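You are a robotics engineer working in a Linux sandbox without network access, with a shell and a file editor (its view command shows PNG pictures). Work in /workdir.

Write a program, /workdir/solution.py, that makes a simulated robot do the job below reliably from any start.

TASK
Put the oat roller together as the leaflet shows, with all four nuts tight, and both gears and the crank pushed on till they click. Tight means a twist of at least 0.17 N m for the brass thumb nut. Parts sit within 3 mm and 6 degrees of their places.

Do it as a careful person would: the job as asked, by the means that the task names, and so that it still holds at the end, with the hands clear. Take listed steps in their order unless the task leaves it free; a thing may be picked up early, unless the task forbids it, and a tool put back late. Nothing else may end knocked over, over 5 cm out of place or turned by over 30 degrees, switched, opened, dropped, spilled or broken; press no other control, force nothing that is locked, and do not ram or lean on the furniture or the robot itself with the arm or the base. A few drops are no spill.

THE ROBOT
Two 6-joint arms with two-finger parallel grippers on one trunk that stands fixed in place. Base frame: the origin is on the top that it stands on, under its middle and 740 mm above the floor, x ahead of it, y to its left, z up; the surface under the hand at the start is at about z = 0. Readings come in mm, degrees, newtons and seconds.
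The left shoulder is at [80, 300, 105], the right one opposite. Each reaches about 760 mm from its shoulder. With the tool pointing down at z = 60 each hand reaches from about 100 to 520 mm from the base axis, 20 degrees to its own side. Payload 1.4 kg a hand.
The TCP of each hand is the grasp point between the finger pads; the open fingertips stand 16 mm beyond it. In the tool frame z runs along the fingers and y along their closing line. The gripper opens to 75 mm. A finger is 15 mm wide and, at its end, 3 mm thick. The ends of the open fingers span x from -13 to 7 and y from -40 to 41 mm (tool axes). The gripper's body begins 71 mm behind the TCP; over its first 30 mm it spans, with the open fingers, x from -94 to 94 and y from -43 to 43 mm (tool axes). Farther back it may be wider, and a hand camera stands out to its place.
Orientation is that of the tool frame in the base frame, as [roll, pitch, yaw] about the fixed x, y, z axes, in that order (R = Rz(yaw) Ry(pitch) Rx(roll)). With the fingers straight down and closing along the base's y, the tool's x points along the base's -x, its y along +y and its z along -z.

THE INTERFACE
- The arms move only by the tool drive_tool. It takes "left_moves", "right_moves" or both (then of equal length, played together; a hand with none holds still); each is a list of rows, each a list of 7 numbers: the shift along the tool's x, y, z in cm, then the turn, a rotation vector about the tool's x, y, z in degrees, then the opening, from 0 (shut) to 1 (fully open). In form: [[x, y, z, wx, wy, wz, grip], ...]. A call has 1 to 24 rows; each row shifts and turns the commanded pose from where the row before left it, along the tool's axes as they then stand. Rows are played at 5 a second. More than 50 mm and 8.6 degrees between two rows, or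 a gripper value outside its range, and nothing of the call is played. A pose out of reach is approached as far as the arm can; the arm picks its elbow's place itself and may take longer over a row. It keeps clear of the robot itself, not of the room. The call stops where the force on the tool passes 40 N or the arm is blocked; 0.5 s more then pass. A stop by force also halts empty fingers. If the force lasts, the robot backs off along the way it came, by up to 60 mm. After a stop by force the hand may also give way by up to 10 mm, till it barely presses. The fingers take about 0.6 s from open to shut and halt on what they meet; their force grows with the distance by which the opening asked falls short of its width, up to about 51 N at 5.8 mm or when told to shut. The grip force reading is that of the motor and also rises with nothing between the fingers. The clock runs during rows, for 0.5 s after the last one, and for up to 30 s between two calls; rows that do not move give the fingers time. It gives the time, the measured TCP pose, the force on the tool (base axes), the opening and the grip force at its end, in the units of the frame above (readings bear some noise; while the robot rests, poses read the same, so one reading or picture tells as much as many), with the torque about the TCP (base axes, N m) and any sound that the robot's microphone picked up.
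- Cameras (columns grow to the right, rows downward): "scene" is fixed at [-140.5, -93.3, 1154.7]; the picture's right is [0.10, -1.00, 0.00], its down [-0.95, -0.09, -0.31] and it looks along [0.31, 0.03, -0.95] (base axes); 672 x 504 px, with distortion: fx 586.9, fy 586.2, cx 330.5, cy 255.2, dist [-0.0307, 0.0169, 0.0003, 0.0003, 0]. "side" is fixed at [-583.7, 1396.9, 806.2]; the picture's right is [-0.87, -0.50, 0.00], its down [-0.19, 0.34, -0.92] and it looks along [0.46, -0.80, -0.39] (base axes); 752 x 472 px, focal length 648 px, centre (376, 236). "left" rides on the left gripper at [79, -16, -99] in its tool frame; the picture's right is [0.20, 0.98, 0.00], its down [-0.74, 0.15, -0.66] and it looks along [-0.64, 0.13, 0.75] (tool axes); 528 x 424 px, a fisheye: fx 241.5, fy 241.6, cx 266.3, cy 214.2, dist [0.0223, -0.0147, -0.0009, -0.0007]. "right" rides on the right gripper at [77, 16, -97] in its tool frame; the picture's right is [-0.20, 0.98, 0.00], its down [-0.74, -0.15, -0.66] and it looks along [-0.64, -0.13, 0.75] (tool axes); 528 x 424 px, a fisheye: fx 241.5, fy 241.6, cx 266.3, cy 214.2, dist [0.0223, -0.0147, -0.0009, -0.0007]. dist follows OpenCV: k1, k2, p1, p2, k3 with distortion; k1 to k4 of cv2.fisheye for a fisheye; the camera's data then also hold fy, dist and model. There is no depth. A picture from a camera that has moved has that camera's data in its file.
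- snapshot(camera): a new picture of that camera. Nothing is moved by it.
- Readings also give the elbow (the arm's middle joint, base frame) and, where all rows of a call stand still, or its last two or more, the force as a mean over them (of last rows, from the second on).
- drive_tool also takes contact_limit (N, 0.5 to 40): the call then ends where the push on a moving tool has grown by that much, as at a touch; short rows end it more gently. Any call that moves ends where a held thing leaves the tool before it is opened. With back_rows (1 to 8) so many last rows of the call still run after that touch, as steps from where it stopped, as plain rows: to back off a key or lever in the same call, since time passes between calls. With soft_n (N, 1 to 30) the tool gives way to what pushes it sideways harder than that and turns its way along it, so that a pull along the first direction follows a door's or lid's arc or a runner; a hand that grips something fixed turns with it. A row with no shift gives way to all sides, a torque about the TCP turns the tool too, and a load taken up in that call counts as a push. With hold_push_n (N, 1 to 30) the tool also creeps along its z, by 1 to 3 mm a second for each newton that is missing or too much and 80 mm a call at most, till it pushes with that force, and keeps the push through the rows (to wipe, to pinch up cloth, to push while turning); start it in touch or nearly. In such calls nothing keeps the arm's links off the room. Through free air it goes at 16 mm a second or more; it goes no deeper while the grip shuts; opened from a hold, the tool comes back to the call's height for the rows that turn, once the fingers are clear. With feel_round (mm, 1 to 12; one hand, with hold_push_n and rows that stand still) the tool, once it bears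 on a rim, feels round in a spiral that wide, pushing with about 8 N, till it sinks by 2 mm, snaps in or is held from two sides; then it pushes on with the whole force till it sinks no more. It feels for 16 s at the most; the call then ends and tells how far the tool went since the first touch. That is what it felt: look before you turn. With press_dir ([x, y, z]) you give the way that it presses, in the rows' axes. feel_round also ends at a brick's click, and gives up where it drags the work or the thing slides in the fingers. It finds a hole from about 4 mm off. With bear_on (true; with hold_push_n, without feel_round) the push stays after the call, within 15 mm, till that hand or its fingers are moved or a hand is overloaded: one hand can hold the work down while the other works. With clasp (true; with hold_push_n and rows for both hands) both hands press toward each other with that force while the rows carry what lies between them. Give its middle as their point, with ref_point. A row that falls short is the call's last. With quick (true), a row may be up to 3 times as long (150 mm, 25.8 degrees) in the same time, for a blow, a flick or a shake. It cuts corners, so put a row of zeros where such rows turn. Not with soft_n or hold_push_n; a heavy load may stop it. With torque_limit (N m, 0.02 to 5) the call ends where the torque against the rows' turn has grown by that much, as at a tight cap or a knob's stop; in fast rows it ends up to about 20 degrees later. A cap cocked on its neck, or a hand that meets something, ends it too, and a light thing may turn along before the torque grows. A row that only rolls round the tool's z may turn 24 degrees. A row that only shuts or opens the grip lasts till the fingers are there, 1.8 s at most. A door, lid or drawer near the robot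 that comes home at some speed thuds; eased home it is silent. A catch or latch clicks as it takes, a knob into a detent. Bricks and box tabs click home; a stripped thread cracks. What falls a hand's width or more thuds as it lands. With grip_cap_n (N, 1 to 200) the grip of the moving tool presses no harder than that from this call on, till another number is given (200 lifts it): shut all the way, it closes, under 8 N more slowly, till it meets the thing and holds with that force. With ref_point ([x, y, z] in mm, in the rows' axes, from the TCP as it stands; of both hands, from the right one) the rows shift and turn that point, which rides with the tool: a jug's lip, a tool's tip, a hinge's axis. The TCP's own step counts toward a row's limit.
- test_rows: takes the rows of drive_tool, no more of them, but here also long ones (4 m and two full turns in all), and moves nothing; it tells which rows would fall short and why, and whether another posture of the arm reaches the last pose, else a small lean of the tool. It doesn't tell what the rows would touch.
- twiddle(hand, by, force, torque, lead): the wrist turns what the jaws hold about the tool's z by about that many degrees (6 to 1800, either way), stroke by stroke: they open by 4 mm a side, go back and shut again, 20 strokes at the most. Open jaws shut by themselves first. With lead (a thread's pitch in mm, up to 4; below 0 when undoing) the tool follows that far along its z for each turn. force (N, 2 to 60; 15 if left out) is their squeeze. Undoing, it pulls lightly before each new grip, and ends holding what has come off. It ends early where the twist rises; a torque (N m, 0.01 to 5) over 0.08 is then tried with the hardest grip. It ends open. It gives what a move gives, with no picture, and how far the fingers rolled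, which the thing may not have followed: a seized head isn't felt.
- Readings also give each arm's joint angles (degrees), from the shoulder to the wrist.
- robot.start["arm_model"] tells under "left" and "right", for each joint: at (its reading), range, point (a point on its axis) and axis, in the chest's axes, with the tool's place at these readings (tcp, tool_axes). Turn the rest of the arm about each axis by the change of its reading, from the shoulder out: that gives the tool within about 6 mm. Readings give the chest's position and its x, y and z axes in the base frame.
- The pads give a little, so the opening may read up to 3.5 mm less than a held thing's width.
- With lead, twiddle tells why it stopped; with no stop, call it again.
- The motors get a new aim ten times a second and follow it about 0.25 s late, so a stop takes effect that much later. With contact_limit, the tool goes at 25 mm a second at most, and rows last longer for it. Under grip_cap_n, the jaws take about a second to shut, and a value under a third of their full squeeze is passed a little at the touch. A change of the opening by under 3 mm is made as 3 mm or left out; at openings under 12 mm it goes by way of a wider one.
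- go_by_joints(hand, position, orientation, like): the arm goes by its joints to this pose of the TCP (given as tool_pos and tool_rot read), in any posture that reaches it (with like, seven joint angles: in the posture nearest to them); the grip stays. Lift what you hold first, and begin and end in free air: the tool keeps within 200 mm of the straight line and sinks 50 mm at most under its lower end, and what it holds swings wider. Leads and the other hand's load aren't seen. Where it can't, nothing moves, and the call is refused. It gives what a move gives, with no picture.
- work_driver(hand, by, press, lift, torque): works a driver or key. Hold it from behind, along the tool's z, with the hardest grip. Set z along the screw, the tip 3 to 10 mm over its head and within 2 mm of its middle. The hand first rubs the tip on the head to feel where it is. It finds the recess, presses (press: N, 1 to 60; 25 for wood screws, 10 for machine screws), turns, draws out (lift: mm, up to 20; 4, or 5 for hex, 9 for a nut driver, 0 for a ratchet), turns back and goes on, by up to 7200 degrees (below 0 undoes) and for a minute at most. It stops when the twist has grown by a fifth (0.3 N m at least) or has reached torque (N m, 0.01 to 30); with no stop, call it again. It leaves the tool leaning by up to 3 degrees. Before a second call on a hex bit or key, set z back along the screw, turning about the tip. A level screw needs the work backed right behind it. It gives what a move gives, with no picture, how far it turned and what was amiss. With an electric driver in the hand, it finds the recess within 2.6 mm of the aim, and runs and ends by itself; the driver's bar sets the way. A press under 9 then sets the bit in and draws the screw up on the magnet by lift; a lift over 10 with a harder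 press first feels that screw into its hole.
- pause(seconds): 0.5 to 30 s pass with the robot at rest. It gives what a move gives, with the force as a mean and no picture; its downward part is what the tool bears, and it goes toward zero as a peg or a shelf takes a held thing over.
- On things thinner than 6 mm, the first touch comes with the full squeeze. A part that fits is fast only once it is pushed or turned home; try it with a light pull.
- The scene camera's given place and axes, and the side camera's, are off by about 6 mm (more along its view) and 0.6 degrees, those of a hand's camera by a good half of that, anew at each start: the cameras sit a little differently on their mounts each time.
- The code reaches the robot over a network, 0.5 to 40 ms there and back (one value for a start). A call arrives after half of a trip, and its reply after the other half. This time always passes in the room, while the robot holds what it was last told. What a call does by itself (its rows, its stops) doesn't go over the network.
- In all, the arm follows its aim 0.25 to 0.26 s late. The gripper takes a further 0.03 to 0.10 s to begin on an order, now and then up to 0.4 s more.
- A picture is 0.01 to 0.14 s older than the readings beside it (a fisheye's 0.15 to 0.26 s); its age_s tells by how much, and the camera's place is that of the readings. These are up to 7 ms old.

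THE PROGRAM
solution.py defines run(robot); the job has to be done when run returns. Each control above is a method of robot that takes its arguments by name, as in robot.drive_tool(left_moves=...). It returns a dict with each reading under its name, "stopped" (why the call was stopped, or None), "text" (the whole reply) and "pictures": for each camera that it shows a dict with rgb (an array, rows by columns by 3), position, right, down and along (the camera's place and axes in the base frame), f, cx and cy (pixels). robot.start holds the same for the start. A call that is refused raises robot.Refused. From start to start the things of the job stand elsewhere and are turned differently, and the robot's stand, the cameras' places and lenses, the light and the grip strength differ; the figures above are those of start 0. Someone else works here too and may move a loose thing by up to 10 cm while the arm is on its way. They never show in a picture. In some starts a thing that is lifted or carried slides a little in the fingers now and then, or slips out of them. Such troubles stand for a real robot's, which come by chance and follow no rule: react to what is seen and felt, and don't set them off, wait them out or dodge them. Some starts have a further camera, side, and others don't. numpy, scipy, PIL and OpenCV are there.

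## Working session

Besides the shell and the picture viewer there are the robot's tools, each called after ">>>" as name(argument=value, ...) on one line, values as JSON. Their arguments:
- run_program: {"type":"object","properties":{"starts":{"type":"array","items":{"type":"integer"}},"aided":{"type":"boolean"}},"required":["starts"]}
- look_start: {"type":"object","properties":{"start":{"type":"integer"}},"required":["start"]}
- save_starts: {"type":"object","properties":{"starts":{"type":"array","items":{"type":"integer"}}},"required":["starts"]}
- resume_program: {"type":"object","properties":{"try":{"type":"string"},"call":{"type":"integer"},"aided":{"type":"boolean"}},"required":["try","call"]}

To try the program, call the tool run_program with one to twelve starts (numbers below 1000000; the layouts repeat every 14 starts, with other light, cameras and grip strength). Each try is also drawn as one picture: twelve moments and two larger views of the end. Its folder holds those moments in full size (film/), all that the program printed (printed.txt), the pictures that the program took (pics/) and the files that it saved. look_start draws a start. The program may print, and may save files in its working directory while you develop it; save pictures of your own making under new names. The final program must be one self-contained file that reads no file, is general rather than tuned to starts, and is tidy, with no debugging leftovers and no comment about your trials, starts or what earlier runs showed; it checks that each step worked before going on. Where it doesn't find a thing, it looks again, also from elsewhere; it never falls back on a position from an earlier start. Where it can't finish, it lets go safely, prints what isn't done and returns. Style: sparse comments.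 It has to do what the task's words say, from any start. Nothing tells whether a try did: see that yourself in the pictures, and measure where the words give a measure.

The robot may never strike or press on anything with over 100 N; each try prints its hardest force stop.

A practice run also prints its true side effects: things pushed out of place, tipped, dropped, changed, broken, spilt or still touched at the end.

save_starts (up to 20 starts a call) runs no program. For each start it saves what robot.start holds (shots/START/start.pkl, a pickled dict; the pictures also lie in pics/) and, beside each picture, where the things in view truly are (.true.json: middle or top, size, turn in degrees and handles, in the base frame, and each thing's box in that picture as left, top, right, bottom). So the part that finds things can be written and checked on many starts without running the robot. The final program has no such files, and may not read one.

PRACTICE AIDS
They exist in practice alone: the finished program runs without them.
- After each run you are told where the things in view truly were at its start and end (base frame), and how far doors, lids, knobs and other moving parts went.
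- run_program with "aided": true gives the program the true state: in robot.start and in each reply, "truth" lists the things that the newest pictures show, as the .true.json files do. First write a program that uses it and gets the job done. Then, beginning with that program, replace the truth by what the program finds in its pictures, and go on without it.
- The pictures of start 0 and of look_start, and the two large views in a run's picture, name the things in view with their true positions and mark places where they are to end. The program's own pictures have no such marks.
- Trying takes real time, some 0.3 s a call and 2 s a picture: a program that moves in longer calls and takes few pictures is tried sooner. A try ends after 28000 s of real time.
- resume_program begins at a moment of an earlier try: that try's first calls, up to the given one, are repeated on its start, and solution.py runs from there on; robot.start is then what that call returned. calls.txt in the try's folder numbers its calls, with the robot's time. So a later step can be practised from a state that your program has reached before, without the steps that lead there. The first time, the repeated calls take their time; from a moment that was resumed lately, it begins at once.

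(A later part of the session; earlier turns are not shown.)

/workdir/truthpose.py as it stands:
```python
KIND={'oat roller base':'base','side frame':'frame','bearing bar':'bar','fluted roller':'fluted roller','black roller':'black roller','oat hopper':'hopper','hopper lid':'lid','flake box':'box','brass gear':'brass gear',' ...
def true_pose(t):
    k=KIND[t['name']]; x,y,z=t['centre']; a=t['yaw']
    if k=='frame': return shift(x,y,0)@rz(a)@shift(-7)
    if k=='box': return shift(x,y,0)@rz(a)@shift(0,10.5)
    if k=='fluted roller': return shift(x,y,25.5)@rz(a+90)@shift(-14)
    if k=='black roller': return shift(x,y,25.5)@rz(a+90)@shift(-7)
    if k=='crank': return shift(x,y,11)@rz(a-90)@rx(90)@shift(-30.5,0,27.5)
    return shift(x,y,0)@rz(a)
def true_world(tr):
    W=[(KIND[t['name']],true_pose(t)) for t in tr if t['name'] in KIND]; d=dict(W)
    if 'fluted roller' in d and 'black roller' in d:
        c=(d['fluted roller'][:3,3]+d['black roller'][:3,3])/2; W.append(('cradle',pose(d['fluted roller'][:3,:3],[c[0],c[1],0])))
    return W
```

```bash
cd /workdir; for f in runs/02[2-5]*/log.txt; do n=$(grep -c "PICK" $f); s=$(grep -c "left the tool" $f); echo "$f picks $n slips $s"; grep -B4 -A7 "left the tool" $f | grep -vE "settle|look|scene" | cut -c1-170 | head -24; done 2>/dev/null | head -120
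```

```text
runs/022_start42/log.txt picks 11 slips 0
runs/022_start43/log.txt picks 54 slips 0
runs/022_start46/log.txt picks 10 slips 0
runs/022_start47/log.txt picks 8 slips 1
111 1104 closed 18.7 for 18.8 rel [ 0.1 -0.1 -0.1  0.1  0.5 -0.7]
113 1111 in hand [-0.3 -0.3  0.2  0.7 -0.2 -0.6] 0.7530638571395962 F [-0.24  0.27 -1.78] [-0.04 -0.03 -0.04]
113 1111 CARRY box 0.3 tool z [ 0.01  0.   -1.  ]
114 1120    ! ['stopped in row 14 (left hand): the held thing left the tool; the commanded pose is now the measured one']
114 1120 TROUBLE Trouble('the box slipped out of the fingers') 
116 1126   TRUTH differs ['box [ 94. 131.]']
116 1126 GONE box True None [55. 81. -0.]
117 1129   TRUTH differs ['box [ 94. 131.]']
117 1129 find box --
runs/022_start48/log.txt picks 0 slips 0
runs/022_start49/log.txt picks 16 slips 0
runs/022_start50/log.txt picks 22 slips 0
runs/022_start51/log.txt picks 0 slips 0
runs/022_start52/log.txt picks 16 slips 0
runs/022_start53/log.txt picks 12 slips 0
runs/022_start54/log.txt picks 0 slips 0
runs/022_start55/log.txt picks 0 slips 0
runs/023_start63/log.txt picks 3 slips 0
runs/023_start77/log.txt picks 2 slips 0
runs/023_start91/log.txt picks 3 slips 0
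runs/024_start2/log.txt picks 4 slips 0
runs/024_start3/log.txt picks 4 slips 0
runs/025_start44/log.txt picks 21 slips 0
runs/025_start45/log.txt picks 27 slips 2
122 382 lift 5.7 [1.51 1.51 2.67] [ -2.51  -2.6  -18.25] [-0.17 -0.22  0.02] 0.4
123 391    ! ['stopped in row 20 (right hand): the held thing left the tool; the commanded pose is now the measured one']
123 391 hauled 0.0 [22.44 21.67 17.63] [ 0.2 -0.7 -0.7] [ 0.02  0.03 -0.03] 8.4 stopped in row 20 (right hand): the held thing left the tool; the commanded pose is now th
127 400 TROUBLE Trouble('the base is not where it was') 
129 404   TRUTH differs ['frame [ 190. -356.]', 'bar [131. 109.]', 'fluted roller [ 254. -522.]', 'black roller [ 312. -535.]', 'lid [ 600. -564.]', 'brass gear [ 102. -5
129 404 GONE base True None [403. -80.  64.]
130 406   TRUTH differs ['frame [ 190. -356.]', 'bar [131. 109.]', 'fluted roller [ 254. -522.]', 'black roller [ 312. -535.]', 'lid [ 600. -564.]', 'brass gear [ 102. -5
runs/025_start65/log.txt picks 25 slips 0
runs/025_start69/log.txt picks 29 slips 1
239 729 closed 30.1 for 31 rel [ 0.1  0.   0.2 -0.   0.1 -1. ]
241 734 in hand [ 0.   0.   0.1 -0.  -0.  -1.1] 0.8231998841853782 F [-0.42  1.38 -5.14] [-0.03  0.   -0.01]
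241 734 CARRY fluted roller 0.3 tool z [ 0.52 -0.03 -0.85]
242 738    ! ['heard: thud', 'stopped in row 7 (left hand): the held thing left the tool; the commanded pose is now the measured one']
242 738 TROUBLE Trouble('the fluted roller slipped out of the fingers') 
244 741   TRUTH differs ['fluted roller [219. -92.]']
244 741 GONE fluted roller True None [246. -64.   0.]
245 743   TRUTH differs ['fluted roller [219. -92.]']
245 744 find fluted roller --
```

```bash
cd /workdir; cat src/h_find.py; cat fd.py
```

```text
# ---------------------------------------------------------------- finding things

# Brightness, red over green and green over blue (logarithms, against the table), and how busy the picture is there.
TONES = np.array([
    [(0.0, 0.0, 0.0, 0.14), (0.08, 0.025, 0.047, 0.11)], [(-1.06, -0.05, -0.1, 0.3), (0.39, 0.11, 0.18, 0.2)],
    [(-0.79, -0.15, 0.14, 0.38), (0.37, 0.14, 0.13, 0.1)], [(-0.73, 0.48, 0.28, 0.36), (0.28, 0.24, 0.27, 0.16)],
    [(-0.25, 0.12, 0.42, 0.44), (0.24, 0.08, 0.42, 0.06)], [(-0.01, -0.07, -0.1, 0.39), (0.2, 0.06, 0.11, 0.07)],
    [(-0.15, -0.05, -0.08, 0.41), (0.23, 0.08, 0.13, 0.07)], [(-0.28, 0.12, 0.23, 0.42), (0.27, 0.08, 0.21, 0.08)]], np.float32)
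LEVELS = np.array([0, 12, 21, 38, 58, 79, 130, 200, 263])
CELL = 5
TWO_WAYS = ('base', 'frame', 'cradle', 'box')
EVERYWHERE = ((-300, -1050), (1100, 1050))


class Shot:
    """A picture kept for searching, with the robot masked out."""

    def __init__(self, world, eye, pic):
        self.world, self.eye, self.q, self.view = world, eye, eye.q, View(pic)
        lens, I = self.view.lens, inv(eye.camera)
        rays = lens.rays(np.mgrid[1.5:lens.h:4, 1.5:lens.w:4][::-1].transpose(1, 2, 0))
        balls = [FIXED_BALLS, np.c_[FOOT_PLATES[::3], np.full(len(FOOT_PLATES[::3]), 10)]]
        balls += [np.column_stack(arm_balls(h, h.q, h is not eye)) + [0, 0, 0, 6 if h.settled else 18] for h in world.hands]
        balls = np.vstack(balls)
        C = apply(I, balls[:, :3])
        far = np.linalg.norm(C, axis=1)
        seen = far > balls[:, 3] + (70 if eye in world.hands else 0)
        limit = np.sqrt(far ** 2 - np.minimum(balls[:, 3], far) ** 2)[seen]
        self.robot = np.array([(row @ C[seen].T > limit).any(-1) for row in rays])
        self.view.free = self.full_size(~self.robot)
        if eye in world.hands:
            M = inv(eye.pose) @ eye.camera
            self.robot |= hand_shape(round(eye.opening)).hides(M[:3, 3], apply(M, 400 * rays.reshape(-1, 3)), 2).reshape(rays.shape[:2])
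        self.robot |= rays[..., 2] < 0.47

    def full_size(self, mask):
        return cv2.resize(mask.astype(np.uint8), self.view.rgb.shape[1::-1], interpolation=cv2.INTER_NEAREST)

    def refresh(self):
        """Takes up the latest camera estimate, and masks the things that are known."""
        self.camera = self.eye.camera_at(self.q)
        self.view.free = self.full_size(~self.robot)
        for thing in self.world.known:
            self.cover(thing)

    def cover(self, thing):
        for corners in thing.shape.corners:
            P = corners if len(corners) > 8 else (corners + np.linspace(0, 0.5, 5)[:, None, None, None] * (corners[:, None] - corners))
            P = apply(inv(self.camera) @ thing.pose, P.reshape(-1, 3))
            P = P[unit(P)[:, 2] > 0.2]
            if len(P):
                cv2.fillConvexPoly(self.view.free, cv2.convexHull(np.round(self.view.lens.project(P)).astype(np.int32)), 0)

    def sharpness(self, P):
        """How much the picture can tell about these points (0 to 1), and their pixels."""
        Pc = apply(inv(self.camera), P)
        uv = self.view.lens.project(Pc)
        fine = np.minimum(1.5 * self.view.lens.fx / np.linalg.norm(Pc, axis=-1), 1) ** 2
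        return fine * self.view.inside(Pc, uv), uv

    @cached_property
    def paints(self):
        """How well each pixel agrees with each paint (0 to 1)."""
        corners = np.array([t.middle[:2] for t in self.world.known] + [(-60, 0), (200, 0), (60, 200), (60, -200)])
        table = np.c_[self.world.rng.dirichlet(np.full(len(corners), 0.2), 3000) @ corners, np.zeros(3000)]
        weight, uv = self.sharpness(table)
        tone = np.log(self.view.soft + 6) @ np.array([[0.5, 1, 0], [0.5, -1, 1], [0, 0, -1]], np.float32)
        if np.count_nonzero(weight) < 30:
            return None
        plain = np.median(lookup(tone, uv[weight > 0]), 0)
        tone -= plain
        busy = cv2.GaussianBlur(np.linalg.norm(self.view.field(0), axis=2), (0, 0), 3)
        light, red, yellow = tone.transpose(2, 0, 1)
        bare = np.float32((busy < 0.25) & (light > -0.75) & (yellow > -0.08 - 0.3 * np.minimum(light, 0)) & (red < 0.1 - 0.12 * light))
        local = cv2.GaussianBlur(bare[..., None] * tone, (0, 0), 16) / (cv2.GaussianBlur(bare, (0, 0), 16)[..., None] + 0.03)
        tone = np.dstack([tone - local, busy])
        odds = np.dstack([np.prod(1 + ((tone - mean) / sd) ** 2 / 5, 2) ** -1.5 / np.sqrt(sd.prod()) for mean, sd in TONES])
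        return np.uint8(255 * odds / odds.max(2, keepdims=True))


class Guise:
    """One way in which a kind of thing can lie, with sample points (x, y, level, paint) of how it looks from above."""

    def __init__(self, kind, rest=np.eye(4), stock=()):
        self.shape, self.stock = shape_of(kind, stock), stock
        rest = shift(*-apply(rest, self.shape.middle)[:2]) @ rest
        self.rest = shift(z=max(-apply(rest, self.shape.hull)[:, 2].min(), 0)) @ rest
        P, paint = self.shape.skin
        top = np.random.default_rng(0).permutation(len(P))[:1500]
        top = top[~self.shape.hides(apply(inv(self.rest), (0, 0, 5000)), P[top], -0.4)]
        P, paint = apply(self.rest, P[top]), paint[top]
        level = np.abs(P[:, 2:] - LEVELS).argmin(1)
        near = np.flatnonzero(np.abs(P[:, 2] - LEVELS[level]) < 8)
        shares = np.sqrt(np.bincount(paint[near]))
        near = np.concatenate([near[paint[near] == k][:int(60 * share / shares.sum())] for k, share in enumerate(shares)])
        self.inner, self.level, self.paint = P[near, :2], level[near], paint[near]
        eye = apply(inv(self.rest), (0, 0, 5000))
        P = self.shape.edges(eye)
        P, D = (x[~self.shape.hides(eye, P)] for x in (apply(self.rest, P), self.shape.along @ self.rest[:3, :3].T))
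        level = np.abs(P[:, 2:] - LEVELS).argmin(1)
        near = np.random.default_rng(0).permutation(np.flatnonzero((np.abs(P[:, 2] - LEVELS[level]) < 8) & (np.abs(D[:, 2]) < 0.1)))[:70]
        self.edge, self.edge_level, self.edge_way = P[near, :2], level[near], np.arctan2(D[near, 0], -D[near, 1])
        flat = apply(self.rest, self.shape.hull)[:, :2]
        sides, ways = ConvexHull(flat).equations, unit(rz(np.arange(-30, 330, 30.0))[:, :2, 0] * np.ptp(flat, axis=0))
        reach = ((11 - sides[:, 2]) / np.maximum(ways @ sides[:, :2].T, 1e-6)).min(1)
        self.outer = (ways * reach[:, None]).reshape(4, 3, 2)
        self.outer_level = level[cKDTree(P[:, :2]).query(self.outer)[1]]
        self.radius = np.linalg.norm(flat, axis=1).max()
        upright = self.rest[2, 2] > 0.99
        span = 1 if kind in ROUND and upright else 180 if upright and kind in ('base', 'bar', 'hopper', 'lid') else 360
        self.yaws = np.linspace(0, span, int(span / np.clip(520 / self.radius, 5, 15)) or 1, endpoint=False)


@lru_cache(None)
def guises(kind):
    if kind == 'cradle':
        return [Guise(kind, stock=stock) for stock in (ROLLERS, ROLLERS[::-1])]
    return [Guise(kind, rx(a)) for a in (90, -90)] if kind == 'crank' else [Guise(kind)]


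class Chart:
    """The paints seen at each place and height over a part of the table, pooled over some shots."""

    def __init__(self, world, shots, area):
        self.world = world
        for shot in shots:
            shot.refresh()
        self.shots = [shot for shot in shots if shot.paints is not None]
        self.x, self.y = (np.arange(lo, hi, CELL, np.float32) for lo, hi in zip(*area))
        self.paints = np.zeros((len(LEVELS), len(PAINTS), len(self.x), len(self.y)), np.float32)
        self.edges = np.zeros((len(LEVELS), len(self.x), len(self.y)), np.complex64)
        for paints, edges, z in zip(self.paints, self.edges, LEVELS):
            P = np.dstack([*np.meshgrid(self.x, self.y, indexing='ij'), np.full(edges.shape, z, np.float32)])
            total = np.full(edges.shape, 0.04, np.float32)
            for shot in self.shots:
                weight, uv = map(np.float32, shot.sharpness(P))
                for k in (0, 4):
                    paints[k:k + 4] += cv2.remap(shot.paints[..., k:k + 4], uv, None, cv2.INTER_LINEAR).transpose(2, 0, 1) * weight
                field = cv2.remap(shot.view.field(1.8), uv, None, cv2.INTER_LINEAR).view(np.complex64)[..., 0]
                across = np.sqrt(field).conj()
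                across = sum((across * d).real * k for d, k in zip(np.gradient(uv.view(np.complex64)[..., 0]), (1, 1j)))
                edges += across ** 2 / (np.abs(across) ** 2 + 1e-9) * np.abs(field) * weight
                total += weight
            paints /= 255 * total
            edges /= total

    def mean(self, maps, points, yaw):
        """For each place, the mean of the maps at the points of a thing that lies there."""
        total = np.zeros((len(self.x), len(self.y)), np.float32)
        for image, (i, j) in zip(maps, np.round(points @ rz(yaw)[:2, :2].T / CELL).astype(int)):
            h, w = max(len(self.x) - abs(i), 0), max(len(self.y) - abs(j), 0)
            total[max(-i, 0):, max(-j, 0):][:h, :w] += image[max(i, 0):, max(j, 0):][:h, :w]
        return total / len(points)

    def fits(self, guise):
        """For each yaw and place: how well the thing's paints show with bare table on all four sides, and its edges as well."""
        @lru_cache(30)
        def across(level, sector):
            return np.ascontiguousarray((self.edges[level] * np.complex64(np.exp(-2j * np.pi * sector / 12))).real)

        P = self.paints
        around = np.maximum(P[:, 0], 0.7 * P[:, -1]) * (1 - 0.7 * P[:, np.bincount(guise.paint).argmax()])
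        around += 0.5 * np.maximum(1 - 2 * P.max(1), 0) + 0.05
        around = np.maximum(around, around[0])
        inner = [P[level, paint] for level, paint in zip(guise.level, guise.paint)]
        sides = [([around[level] for level in levels], points) for levels, points in zip(guise.outer_level, guise.outer)]
        colours, scores = np.zeros((2, len(guise.yaws), len(self.x), len(self.y)), np.uint8)
        for k, yaw in enumerate(guise.yaws):
            colour = self.mean(inner, guise.inner, yaw) * np.prod([self.mean(*side, yaw) for side in sides], 0) ** 0.25
            sectors = np.round((guise.edge_way + np.radians(yaw)) * 12 / np.pi).astype(int) % 12
            edges = self.mean(map(across, guise.edge_level, sectors), guise.edge, yaw) + 0.1
            colours[k], scores[k] = np.clip([200 * colour, 400 * colour * edges], 0, 255)
        return colours, scores

    def candidates(self, guise, count, hints):
        """Likely poses, the hinted ones among them, each with its colour score."""
        x, y = self.x[:, None], self.y
        colours, scores = self.fits(guise)
        if guise.shape is shape_of('leaflet', ()):
            for layer, facing in zip(scores, np.radians(guise.yaws)):
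                layer *= x * np.cos(facing) + y * np.sin(facing) > 250
        else:
            scores *= (np.hypot(x - 60, np.abs(y) - 300) < 880) & (x > -250)
        best, found = scores.max(0), []
        for T in hints:
            flat = T @ inv(guise.rest)
            i, j = np.abs(self.x - flat[0, 3]).argmin(), np.abs(self.y - flat[1, 3]).argmin()
            if flat[2, 2] > 0.99:
                found.append((colours[:, max(i - 1, 0):i + 2, max(j - 1, 0):j + 2].max() / 200, T))
        for thing in self.world.known:
            for x, y, z, r in np.c_[apply(thing.pose, thing.shape.balls[:, :3]), thing.shape.balls[:, 3]]:
                cv2.circle(best, (int((y - self.y[0]) / CELL), int((x - self.x[0]) / CELL)), int(r / CELL), 0, -1)
        for _ in range(count):
            i, j = np.unravel_index(best.argmax(), best.shape)
            if best[i, j] < 20:
                break
            cv2.circle(best, (int(j), int(i)), int(guise.radius / CELL) + 1, 0, -1)
            n = int(guise.radius / CELL / 3)
            i, j = max(i - n, 0), max(j - n, 0)
            near = scores[:, i:i + 2 * n + 1, j:j + 2 * n + 1]
            by_yaw = near.max((1, 2))
            peaks = (by_yaw >= np.roll(by_yaw, 1)) & (by_yaw >= np.roll(by_yaw, -1)) & (by_yaw > 0.75 * by_yaw.max())
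            for k in sorted(np.flatnonzero(peaks), key=by_yaw.__getitem__, reverse=True)[:4]:
                a, b = np.unravel_index(near[k].argmax(), near[k].shape)
                found.append((colours[k, i + a, j + b] / 200, shift(self.x[i + a], self.y[j + b]) @ rz(guise.yaws[k]) @ guise.rest))
        return found

    def tracks(self, shape, T, count):
        """A shape's edges in the shots that show it best, each with a weight."""
        worth = np.array([shot.sharpness(apply(T, shape.point[::8]))[0].mean() for shot in self.shots])
        found = [(Track(self.shots[k].view, shape, inv(self.shots[k].camera) @ T, []), worth[k]) for k in np.argsort(-worth)[:count]]
        return [(track, weight) for track, weight in found if len(track.shown) > 15]

    def edge_fit(self, guise, T):
        """Slides and turns a pose onto the edges seen: (score, pose)."""
        score, free = 0.0, np.eye(6)[:, 2:5] * [0.1 * (len(guise.yaws) > 1), *[2.5 + guise.radius / 16] * 2]
        for scale in (1, 0.4):
            flat, tracks = pose(T[:3, :3].T, guise.shape.middle), self.tracks(guise.shape, T, 4)
            if not tracks:
                return 0.0, T
            parts = [(track.view, *track.slide(90, self.world.rng), weight) for track, weight in tracks]
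            score, g = search([(view, uv, angle * weight, J @ adjoint(flat) @ free * scale) for view, uv, angle, J, weight in parts],
                              self.world.rng, 400, 2)
            T = nudge(T @ flat, free * scale @ g) @ inv(flat)
            if score < 0.15:
                break
        return score, T

    def match(self, shape, T, only=None):
        """The share of a shape's edges (or of `only` some) that the shots show just where they belong."""
        slack = adjoint(shift(*shape.middle)) @ np.diag(spread(0.3, 1.2) ** 2) @ adjoint(shift(*shape.middle)).T
        hits, total = 0.0, 0.03
        for track, weight in self.tracks(shape, T, 6):
            track.measure(track.Z, 3)
            change = np.zeros(6)
            for blur in (1.3, 0.9, 0.7, 0.6):
                H, b = track.normal_equations(change, blur)
                change = np.linalg.solve(H + inv(slack), b)
            share = track.share * (1 if only is None else only[track.shown])
            weight *= min(share.sum() / 12, 1)
            hits, total = hits + weight * np.minimum(track.hit * 1.6, 1) @ share / (share.sum() + 1e-6), total + weight
        return hits / total

    def crowded(self, guise, T):
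        P = apply(T, guise.shape.skin[0][::5])
        near = [t for t in self.world.known if np.linalg.norm(t.middle - P.mean(0)) < t.shape.radius + guise.shape.radius]
        return any(np.mean(t.shape.depth(apply(inv(t.pose), P)).min(1) < 0.5) > 0.12 for t in near)

    def take(self, thing, guise, T):
        self.world.put_on_table(thing, T, 2, 2)
        for kind, at in zip(guise.stock, CRADLE_SEATS):
            self.world.put(self.world.of(kind)[0], T @ shift(0, *at), None, spread((0.01, 0.3, 1.5), (3, 2, 0.3)))
        for shot, member in product(self.shots, [thing, *self.world.of(*guise.stock)]):
            shot.cover(member)

    def lead(self, first, second):
        """By how much one (guise, pose) shows better than another, judged by the edges that they do not share."""
        points = [apply(T, guise.shape.edges(apply(inv(T), T[:3, 3] + (0, 0, 900)))) for guise, T in (first, second)]
        a, b = (self.match(guise.shape, T, cKDTree(others).query(own)[0] > 2.5)
                for (guise, T), own, others in zip((first, second), points, points[::-1]))
        return a - b

    def best_twin(self, kind, guise, T):
        """Of a pose and its look-alikes, the one that shows best, and its lead over the next."""
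        about = T @ inv(guise.rest) @ shift(-7 * (kind == 'frame'))
        turned = about @ rz(180) @ inv(about) @ T
        twins = [(guise, T), (guise, turned)]
        if kind != 'base':
            twins[1] = guise, self.edge_fit(guise, turned)[1]
        leads = self.lead(*twins)
        guise, T = twins[int(leads < 0)]
        if guise.stock:
            guise = max(guises(kind), key=lambda g: self.stock_fit(g, T))
        return guise, T, abs(leads)

    def stock_fit(self, guise, T):
        """How much brighter the fluted roller's place is than the black one's."""
        light = {kind: np.zeros(2) for kind in ROLLERS}
        for shot, (kind, at) in product(self.shots, zip(guise.stock, CRADLE_SEATS)):
            weight, uv = shot.sharpness(apply(T @ shift(0, *at), [(x, 0, 8) for x in range(-20, 21, 4)]))
            light[kind] += weight @ np.log(lookup(shot.view.soft, uv).mean(1) + 6), weight.sum() + 1e-6
        return np.divide(*light['fluted roller']) - np.divide(*light['black roller'])

    def ranked(self, kind, count, hints):
        found = []
        for guise in guises(kind):
            for colour, T in self.candidates(guise, count, hints):
                edges, T = self.edge_fit(guise, T)
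                match = self.match(guise.shape, T) if edges > 0.12 else 0
                if match > 0.5:
                    found.append((0.4 * colour + edges + 0.6 * match, guise, T))
                self.tried(kind, colour, edges, match, T)  #D
        return sorted(found, key=lambda f: -f[0])

    def find(self, things, least):
        """Places those of the lost things that show clearly, large ones first."""
        for kind in COUNT:
            wanted = [t for t in things if t.kind == kind and t.lost and not (kind in ROLLERS and self.world.of('cradle')[0].lost)]
            hints = [t.pose for t in wanted if t.pose[:2, 3].any()]
            for score, guise, T in self.ranked(kind, len(wanted) + 4 + 4 * (kind == 'brass gear'), hints) if wanted else []:
                if wanted and score > least and not self.crowded(guise, T):
                    thing = wanted.pop()
                    if kind in TWO_WAYS:
                        guise, T, thing.sure = self.best_twin(kind, guise, T)
                    self.take(thing, guise, T)
# offline test of the finder on the saved surveys
exec(open('sv.py').read().split("def calibrated")[0])
ArmModel.grip=75
def errs(kind,T,TR):
    best=(999,999)
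    for k,G in TR:
        if k==kind:
            sh=shape_of(k); d=np.linalg.norm(apply(T,sh.middle)-apply(G,sh.middle)); a=gap(T,G)[1]
            if k in ROUND: a=0
            if k in('bar','lid','hopper'): a=min(a,180-a)
            best=min(best,(d,a))
    return best
def survey(n,verbose=True):
    S=pickle.load(open('runs/021_start%d/shots.pkl'%n,'rb')); W=World(); arms=[ArmModel(W,s) for s in('left','right')]; eye=FixedEye(W,S[0]['pic']); TR=layout_truth(n); shots=[]; L=[]
    Chart.tried=lambda s,k,c,e,m,T:L.append((k,c,e,*errs(k,T,TR),m,*T[:2,3],yaw_of(T)))
    def shoot(s):
        for a,q,o in zip(arms,s['q'],s['opening']): a.q,a.opening=q,o
        e=eye if s['cam']=='scene' else arms[s['cam']=='right']; shots.append(Shot(W,e,s['pic'])); return e
    def report(tag):
        print(n,tag,'%.0fs'%(time.time()-t0),' '.join('%s:%s'%(t.kind[:3],'--' if t.lost else '%d,%d,%d'%(*t.pose[:2,3],yaw_of(t.pose)) if t.kind=='leaflet' else '%.0f/%.0f'%errs(t.kind,t.pose,TR)) for t in W.things),'SURE',*['%s %.2f'%(t.kind[:3],t.sure) for t in W.of(*TWO_WAYS)],flush=True)
    t0=time.time(); shoot(S[0]); shoot(S[1]); Chart(W,shots,EVERYWHERE).find(W.things,0.9); report('scene'); L1=L[:]; L.clear()
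    for s in S[2:]:
        if s['cam']=='scene': continue
        e=shoot(s)
        for _ in range(1 if e.settled else 2):
            e.forget_play(0); tr=W.observe(e,shots[-1].view,None,True); e.looks+=sum(t.quality>0.5 for t in tr)>2
    for t in W.things: t.lost=True
    t0=time.time(); Chart(W,shots,EVERYWHERE).find(W.things,0.66); report('all  ')
    return W,shots,L1,L
if __name__=='__main__':
    out={}
    for n in map(int,sys.argv[1:]):
        W,shots,L1,L=survey(n); out[n]=(L1,L,[(t.kind,t.pose,t.lost) for t in W.things]); pickle.dump(out[n],open('/tmp/fd%d.pkl'%n,'wb'))
```

```bash
cd /workdir; wc -l src/*.py; cat mk.sh; cat e.py; cat ed.py
```

```text
   235 src/a_geom.py
   149 src/b_shape.py
    67 src/c_view.py
   133 src/d_parts.py
   445 src/e_world.py
   263 src/g_plan.py
   307 src/h_find.py
   145 src/h_marm.py
   143 src/i_a_scout.py
   335 src/i_job.py
   203 src/j_move.py
   268 src/k_haul.py
   322 src/l_job.py
    94 src/z_dev.py
  3109 total
cat src/*.py truthpose.py ${1:-e.py} > solution.py


def run(robot):
    robot = Counter(robot)
    job = Job(robot)
    log('cwd', os.getcwd(), os.cpu_count())
    for f, *a in job.steps():
        if time.time() - T0 > TIME_CAP: break
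        name = a[0] if a and isinstance(a[0], str) else f.__name__
        if name in ('white gear', 'crank') or name == 'nut' and not any(t.done for t in job.world.of('nut')): checkpoint(job, name.split()[0])
        try:
            job.persist(f, *a); log('STEP OK', name, 'clock', Counter.last.get('clock'))
        except Exception:
            log('STEP FAILED', name, traceback.format_exc()[-600:])
            if name in ('survey', 'frame', *ROLLERS): break
    for arm in job.arms:
        with suppress(Exception): job.park(arm)
    log('END')


TIME_CAP = 7000
def sub(f,a,b):
    f='/workdir/src/'+f if '/' not in f else f
    s=open(f).read(); assert s.count(a)==1,(f,s.count(a),a); open(f,'w').write(s.replace(a,b))
def between(f,a,b,new):
    f='/workdir/src/'+f if '/' not in f else f
    s=open(f).read(); assert s.count(a)==1,(f,s.count(a),a); i=s.index(a); j=s.index(b,i) if b else len(s); open(f,'w').write(s[:i]+new+s[j:])
```

```bash
cd /workdir; cat src/l_job.py
```

```text
# ---------------------------------------------------------------- the job

CARRIERS = {'fluted roller': 'frame', 'black roller': 'frame', 'white gear': 'black roller', 'brass gear': 'fluted roller',
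            'crank': 'fluted roller', 'hopper': 'bar', 'lid': 'hopper'}
RING = rz(np.arange(0, 360, 60.0))[:, :3, 0]
PRESS_SPOTS = {'frame': [(0, -30, 82), (0, 0, 82), (0, 30, 82)], 'bar': [(0, -26, 9.8), (0, 26, 9.8)],
               'white gear': 9 * RING + (0, 0, 12), 'brass gear': 10 * RING + (0, 0, 12), 'crank': [(17, 0, 0), (17, 0, -5)]}
ASIDE = {'box': 2.2, 'fluted roller': 2.8, 'black roller': 2.8, 'hopper': 2.8, 'lid': 2.8}
NUT_TRAVEL = 1960


class Job(Hauler):
    def anchor(self, kind):
        """The kit's frame as it is given by the parts that a kind of part sits on."""
        carriers = self.world.of(CARRIERS.get(kind))
        if not carriers:
            return self.base.pose
        own = [(-40, 0, 0), (40, 0, 0)] if len(carriers) == 1 else [(0, 0, 0)]
        due, found = (np.vstack([apply(T, own) for T in poses]) for poses in zip(*[(t.seat.goal, t.rel) for t in carriers]))
        angle = np.angle(complex(*(found[1] - found[0])[:2]) / complex(*(due[1] - due[0])[:2]), True)
        return self.base.pose @ shift(*found.mean(0)) @ rz(angle) @ shift(*-due.mean(0))

    def fetch(self, kind, seats):
        """Gets a part into a hand that can put it in one of the seats: (arm, seat)."""
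        relays = cleared = 0
        for _ in range(12):
            self.review()
            things, places = self.loose(kind), [seat.on(self.anchor(kind)) for seat in seats]
            direct, takers = self.carry_ways(things, places), self.place_ways(things[0], places)
            log('FETCH', kind, [round(w.cost, 1) for w in direct[:3]], [round(w.cost, 1) for w in takers[:3]])  #D
            least = takers[0].cost if takers else np.inf

            def easier(skip):
                return [way for way in self.place_ways(things[0], places, skip) if way.cost < least - 1.3]

            if least > 3.2 + cleared and self.make_way(easier, ()):
                cleared += 1
            elif not takers and not direct:
                break
            else:
                thing = direct[0].thing if direct else min(things, key=lambda t: np.linalg.norm(t.middle - self.base.middle))
                if not direct or not relays and direct[0].cost > least + 3.5:
                    givers, relays = self.lay_hold(thing), relays + 1
                    if not direct and self.carry_ways([thing], places) or self.relay(thing, givers, takers):
                        continue
                    if not direct and relays > 3:
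                        break
                    if not direct:
                        self.put_aside(thing, [(*thing.middle[:2], 60)])
                        continue
                self.pick(direct[0].thing, direct[0])
                return direct[0].arm, seats[direct[0].place]
        raise Trouble('the %s cannot be brought to its place' % kind)

    def mount(self, kind):
        taken = [t.seat.goal[:3, 3] for t in self.world.of(kind) if t.seat]
        arm, seat = self.fetch(kind, [s for s in SEATS[kind] if not any(np.allclose(s.goal[:3, 3], p) for p in taken)])
        thing, arm.clicked = arm.held, False
        turn, spare = self.insert(arm, lambda: seat.on(self.anchor(kind)))
        place = seat.on(self.anchor(kind))
        if kind == 'box':
            self.lower_box(arm, place, turn, spare)
        elif kind in CLICKING:
            self.push_on(arm, place, turn)
        else:
            if kind == 'frame':
                self.slide(arm, place, turn, 4, within=3.5)
                arm.line(moved(place.at(2), place.lean) @ turn @ inv(thing.rel), 3, trust=0)
            if not self.slide(arm, place, turn, place.short, place.lean) and place.left(thing.pose) > place.short + 6:
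                raise Trouble('the %s sticks on its way in' % kind)
        thing.seat, thing.clicked = copy(seat), arm.clicked
        thing.seat.goal = moved(seat.goal, seat.home) @ (np.eye(4) if kind == 'crank' else turn)
        self.let_go(arm, arm.hold.opening(spare), self.base)
        return thing, arm

    def lower_box(self, arm, place, turn, spare):
        """Brings the box down clear of the back stop, as far as the hand allows, and then up against it."""
        room, tool = Room(arm, alone=True), turn @ inv(arm.held.rel)
        clear = [d for d in (0.5, 3) if room.crowding(place.at(d, moved(place.goal, place.home) @ tool)[None], arm.hold.opening(spare)) < np.inf]
        short = min(clear + [place.short])
        if not self.slide(arm, place, turn, short + 1.5, within=2.5):
            raise Trouble('the box sticks on its way in')
        arm.line(moved(place.at(short), place.lean) @ tool, 2, trust=0, rest=3)

    def push_on(self, arm, place, turn):
        """Slides the held part along its shaft and pushes till it clicks, or as hard as the wrist can."""
        thing = arm.held
        if place.left(thing.pose) > 5:
            self.slide(arm, place, turn, 3.5, within=2.5)
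        if place.left(thing.pose) > 8:
            raise Trouble('the %s sticks on its shaft' % thing.kind)
        if not arm.clicked:
            self.push(arm, place.goal @ turn @ inv(thing.rel), thing.rel[:3, 3], place.out, (6, 12, 18, 24, 30))

    def inspect(self, arm, thing):
        """Fits a part that was put in to a new picture, starting from each of the ways in which it may sit."""
        home, view = thing.seat.on(inv(self.base.pose) @ self.anchor(thing.kind)), View(arm.picture())
        arm.look(view, thing)
        sd = np.hypot(home.play, spread(0.8, 0.3 + 1.7 * np.abs(home.out @ home.goal[:3, :3])))
        guesses, trials = [home.goal, thing.rel, home.at(4), home.at(8)], []
        if thing.kind == 'crank':
            swing = twist_of(inv(home.goal) @ thing.rel)[0]
            guesses, sd[0] = [home.at(d) @ rx(np.degrees(swing) * k) for d in (0, 3.5) for k in (1, 0.5, 0)], 0.12
        for T in guesses:
            saved, P = self.world.keep(), self.world.P.copy()
            self.world.put(thing, T, self.base, sd)
            self.world.observe(arm, view, [thing])
            trials.append(((thing.match or 0) + 0.03 * (not trials), thing.match, self.world.keep(), self.world.P))
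            self.world.P = P
            self.world.correct(saved, np.zeros(len(P)))
        _, thing.match, saved, self.world.P = max(trials, key=lambda trial: trial[0])
        self.world.correct(saved, np.zeros(len(self.world.P)))
        log('inspect', np.round([t[0] for t in trials], 2))  #D
        wider = [spread((0, k, k) if thing.kind in ROLLERS else (k, k, k * (thing.kind not in ROUND)), k) for k in (2.5, 6)]
        self.world.widen(arm, view, thing, wider, shift(*thing.shape.middle))

    def misfit(self, thing):
        """How far a part is from home along its way in and across it, and by what angle."""
        kind, place = thing.kind, thing.seat.on(self.anchor(thing.kind))
        axis = 0 if kind in (*ROLLERS, 'crank') else 2
        tilt = np.degrees(np.arccos(min(place.goal[:3, axis] @ thing.pose[:3, axis], 1)))
        aside, angle = gap(place.at(place.left(thing.pose)), thing.pose)
        log('MISFIT', kind, thing.match, np.round([place.left(thing.pose), aside, tilt, angle], 1), self.off(thing, place, np.eye(4)))  #D
        return place.left(thing.pose), aside, angle if kind in ('box', 'hopper', 'lid') else tilt

    def sits(self, thing):
        left, aside, angle = self.misfit(thing)
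        return left < 2 and aside < ASIDE.get(thing.kind, 5) and angle < (8 if thing.kind in ROUND else 4.5)

    def check(self, thing, arm):
        """Looks how a part sits, from more sides if that is in doubt; False if it does not show."""
        self.world.loosen(self.base, spread((0, 0, 0.3), (0.5, 0.5, 0)))
        sights, shun, before = [], None, thing.rel
        for _ in range(3):
            arm, thing.rel = arm or self.vantage(thing.middle, 170, shun), before
            self.inspect(arm, thing)
            if (thing.match or 0) > 0.42:
                fine = self.sits(thing) or thing.kind == 'nut' and not thing.clicked and self.misfit(thing)[1] < 2.5
                if fine and thing.match > 0.55:
                    return True
                sights.append((thing.match + 0.08 * fine, thing.rel))
                if len(sights) > 1:
                    break
            shun, arm = arm.camera[:3, 3], None
        thing.rel = max(sights, key=lambda sight: sight[0])[1] if sights else before
        return bool(sights)

    def finish(self, thing, arm):
        """Checks that a part is home, and presses or screws it home or takes it up again if it is not."""
        kind, seat = thing.kind, thing.seat
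        for tries in range(5):
            if not self.check(thing, arm):
                if self.has_fallen(thing):
                    break
                thing.rel = seat.goal
            (left, aside, angle), place = self.misfit(thing), seat.on(self.anchor(kind))
            if self.sits(thing) and (thing.clicked or kind not in (*CLICKING, 'nut') or kind in CLICKING and tries > 1):
                return
            if kind == 'nut' and aside < 5:
                arm = self.screw(thing, arm)
            elif kind == 'box' and left < 2 and angle < 4.5 and tries < 2:
                arm = self.shove(thing, place.goal, (0, -77.5, 22), -self.base.pose[:3, 1])
            elif kind in PRESS_SPOTS and aside < 5:
                spots = np.array(PRESS_SPOTS[kind], float)
                heights = apply(thing.rel, spots) @ seat.out
                forces = (8, 16, 24, 32, 40, 48) if kind in CLICKING else (5, 10 + 5 * tries)
                arm = self.press(thing, place, spots[heights > heights.max() - 1.2], forces, 14 * (kind in ROUND))
                thing.clicked |= arm.clicked
            else:
                self.take_out(thing, place)
                break
        raise Trouble('the %s does not sit right' % kind)

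    def take_out(self, thing, place):
        self.world.hand_over(thing, None)
        thing.seat = None
        for way in self.pick_ways(thing)[:1]:
            self.pick(thing, way)
            way.arm.place = place

    def hang(self, crank):
        """Swings the crank down to hang straight."""
        for _ in range(3):
            swing = twist_of(inv(crank.seat.goal) @ crank.rel)[0]
            log('SWING', np.degrees(swing))  #D
            if abs(np.degrees(swing)) < 3:
                return
            side, goal = np.sign(swing), crank.pose @ rx(-np.degrees(swing))
            self.check(crank, self.shove(crank, goal, (44, 11 * side, -55), side * goal[:3, 1]))

    def has_fallen(self, thing):
        """Whether a part that does not show in its seat lies on the table instead."""
        rel, spot = thing.rel, self.base.middle[:2]
        if self.find([thing], [self.shoot(self.scene)], (spot - 260, spot + 260), 0.8):
            thing.seat = None
            return True
        self.world.put(thing, rel, self.base, spread(1, 1))
        return False

    def sweep(self, arm, nut):
        """The longest clear arc of tool poses round a nut, in the tightening direction, with its worth."""
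        room, found = Room(arm, (nut,), alone=True), [(-9, None)]
        axis = shift(*nut.pose[:2, 3], self.base.pose[2, 3] + BAR_TOP + 12.5)
        for lean in (-45, -35, -25, -15, 0):
            G = axis @ rz(-np.arange(0, 360, 10.0)) @ DOWN @ ry(lean) @ shift(z=-10)
            Q, margin = arm.joints_for(G, False)
            clear = [m > 5 and room.crowding(T[None], 34) < 1 for T, m in zip(G, margin)]
            for i in np.flatnonzero(clear):
                arc = [i]
                for k in np.arange(i + 1, i + 19) % 36:
                    if not clear[k] or np.abs(Q[k] - Q[arc[-1]]).max() > 22:
                        break
                    arc.append(k)
                arc = arc[:len(arc) - 1 + len(arc) % 2]
                found.append((len(arc) + min(margin[arc].min(), 20) / 20 + lean / 100, G[arc]))
        return max(found, key=lambda f: f[0])

    def run_down(self, arm, nut, arc):
        """Spins a nut with quick, light strokes to just short of its seat."""
        aims = list(arm.chain.forward(arm.joints_for(arc[::2])[0]))
        for _ in range(50):
            count = min(len(aims), int((NUT_TRAVEL - nut.turned) / 20) + 1)
            if count < 3:
                break
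            here = int(np.argmin([gap(arm.aim, A)[1] for A in aims]))
            back = [arm.aim] + aims[here::-1][1:] + aims[:1]
            done = arm.play(back + aims[:count], [34] * len(back) + [20] * count, quick=True)
            nut.turned += 20 * (count - 1 if done else np.argmin([gap(arm.aim, A)[1] for A in aims]))
            log('stroke', nut.turned, arm.stopped, round(self.twist(arm, nut), 2), arm.opening, arm.squeeze, arm.force)  #D
        arm.resync()

    def twist(self, arm, nut):
        return arm.torque[2] + np.cross(arm.pose[:3, 3] - nut.pose[:3, 3], arm.force)[2] / 1000

    def tighten(self, arm, nut, arc):
        """Turns a nut on with the hardest grip until it resists well beyond the twist asked for."""
        Q = arm.joints_for(arc)[0]
        for _ in range(2500 // (10 * len(arc))):
            here = int(np.abs(Q - arm.q).sum(1).argmin())
            arm.fingers(34)
            arm.follow(Q[here::-1], trust=0, rest=1, quick=True)
            arm.fingers(0)
            if not 19 < arm.opening < 26:
                raise Trouble('the grip on a nut failed')
            arm.follow(Q[1:], trust=0, rest=0, torque_limit=0.22)
            log('tighten', arm.stopped, self.twist(arm, nut), arm.opening, arm.force, int(np.abs(Q - arm.q).sum(1).argmin()))  #D
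            if arm.stopped or self.twist(arm, nut) > 0.18:
                T = arm.pose
                for extra in (4, 9, 14):
                    arm.line(shift(*nut.pose[:3, 3]) @ rz(-extra) @ shift(*-nut.pose[:3, 3]) @ T, trust=0, rest=0)
                    log('  more', extra, self.twist(arm, nut), arm.opening, arm.force)  #D
                    if self.twist(arm, nut) > 0.35:
                        return True
        return False

    def screw(self, nut, near):
        self.world.pin(nut, nut.seat.at(nut.seat.left(nut.rel)), nut.seat.play)
        _, arc, arm = max(((*self.sweep(a, nut), a) for a in self.arms), key=lambda f: f[0] + 2 * (f[2] is near))
        if arc is None or len(arc) < 5:
            raise Trouble('a nut cannot be turned')
        log('ARC', arm.side, len(arc), arc[0][:3, 2])  #D
        start = int(np.argmin([gap(arm.pose, G)[1] for G in arc[::2]])) * 2
        self.go(arm, arm.joints_for(arc[start] @ shift(z=-30))[0], 34)
        arm.look()
        arc = moved(arc, apply(self.base.pose, nut.seat.goal[:3, 3]) + 12.5 * UP - apply(arc[0], (0, 0, 10)))
        arm.line(arc[start])
        arm.settle(arc[start], (0, 0, 10), within=0.6)
        self.run_down(arm, nut, arc)
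        self.world.put(nut, nut.seat.at(0.5), self.base, spread((0.2, 0.2, 0.01), (0.2, 0.2, 2)))
        nut.clicked = self.tighten(arm, nut, arc)
        arm.resync()
        arm.fingers(34)
        arm.retreat()
        return arm

    def fit(self, kind):
        """Fits one more part of a kind."""
        thing, arm = next(((t, None) for t in self.world.of(kind) if t.seat and not t.done), None) or self.mount(kind)
        self.finish(thing, arm)
        thing.done, self.tried = True, None
        if kind != 'crank':
            self.world.pin(thing, inv(self.base.pose) @ self.anchor(kind) @ thing.seat.goal, thing.seat.play)
        show_truth(self, kind)  #D

    def persist(self, step, *arguments):
        for tries_left in range(5, -1, -1):
            try:
                return step(*arguments)
            except Exception as trouble:
                self.free_hands(trouble)
                if not tries_left:
                    raise

    def free_hands(self, trouble):
        for _ in range(3):
            with suppress(Exception):
                return self.recover(trouble)
        for arm in self.arms:
            if arm.held:
                self.abandon(arm)

    def abandon(self, arm):
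        """Lowers the held thing until it meets something, and lets go."""
        thing = arm.held
        with suppress(Trouble):
            arm.line(moved(arm.pose, -outline(thing)[:, 2].min() * UP), 8, trust=0, contact_limit=5)
        self.let_go(arm, arm.hold.opening(3), None)
        thing.lost = True

    def steps(self):
        yield self.survey,
        yield self.bring_base,
        for kind in SEATS:
            yield from [(self.fit, kind)] * COUNT[kind]
            if kind == 'crank':
                yield self.hang, *self.world.of(kind)

    def assemble(self):
        for step in self.steps():
            self.persist(*step)
```

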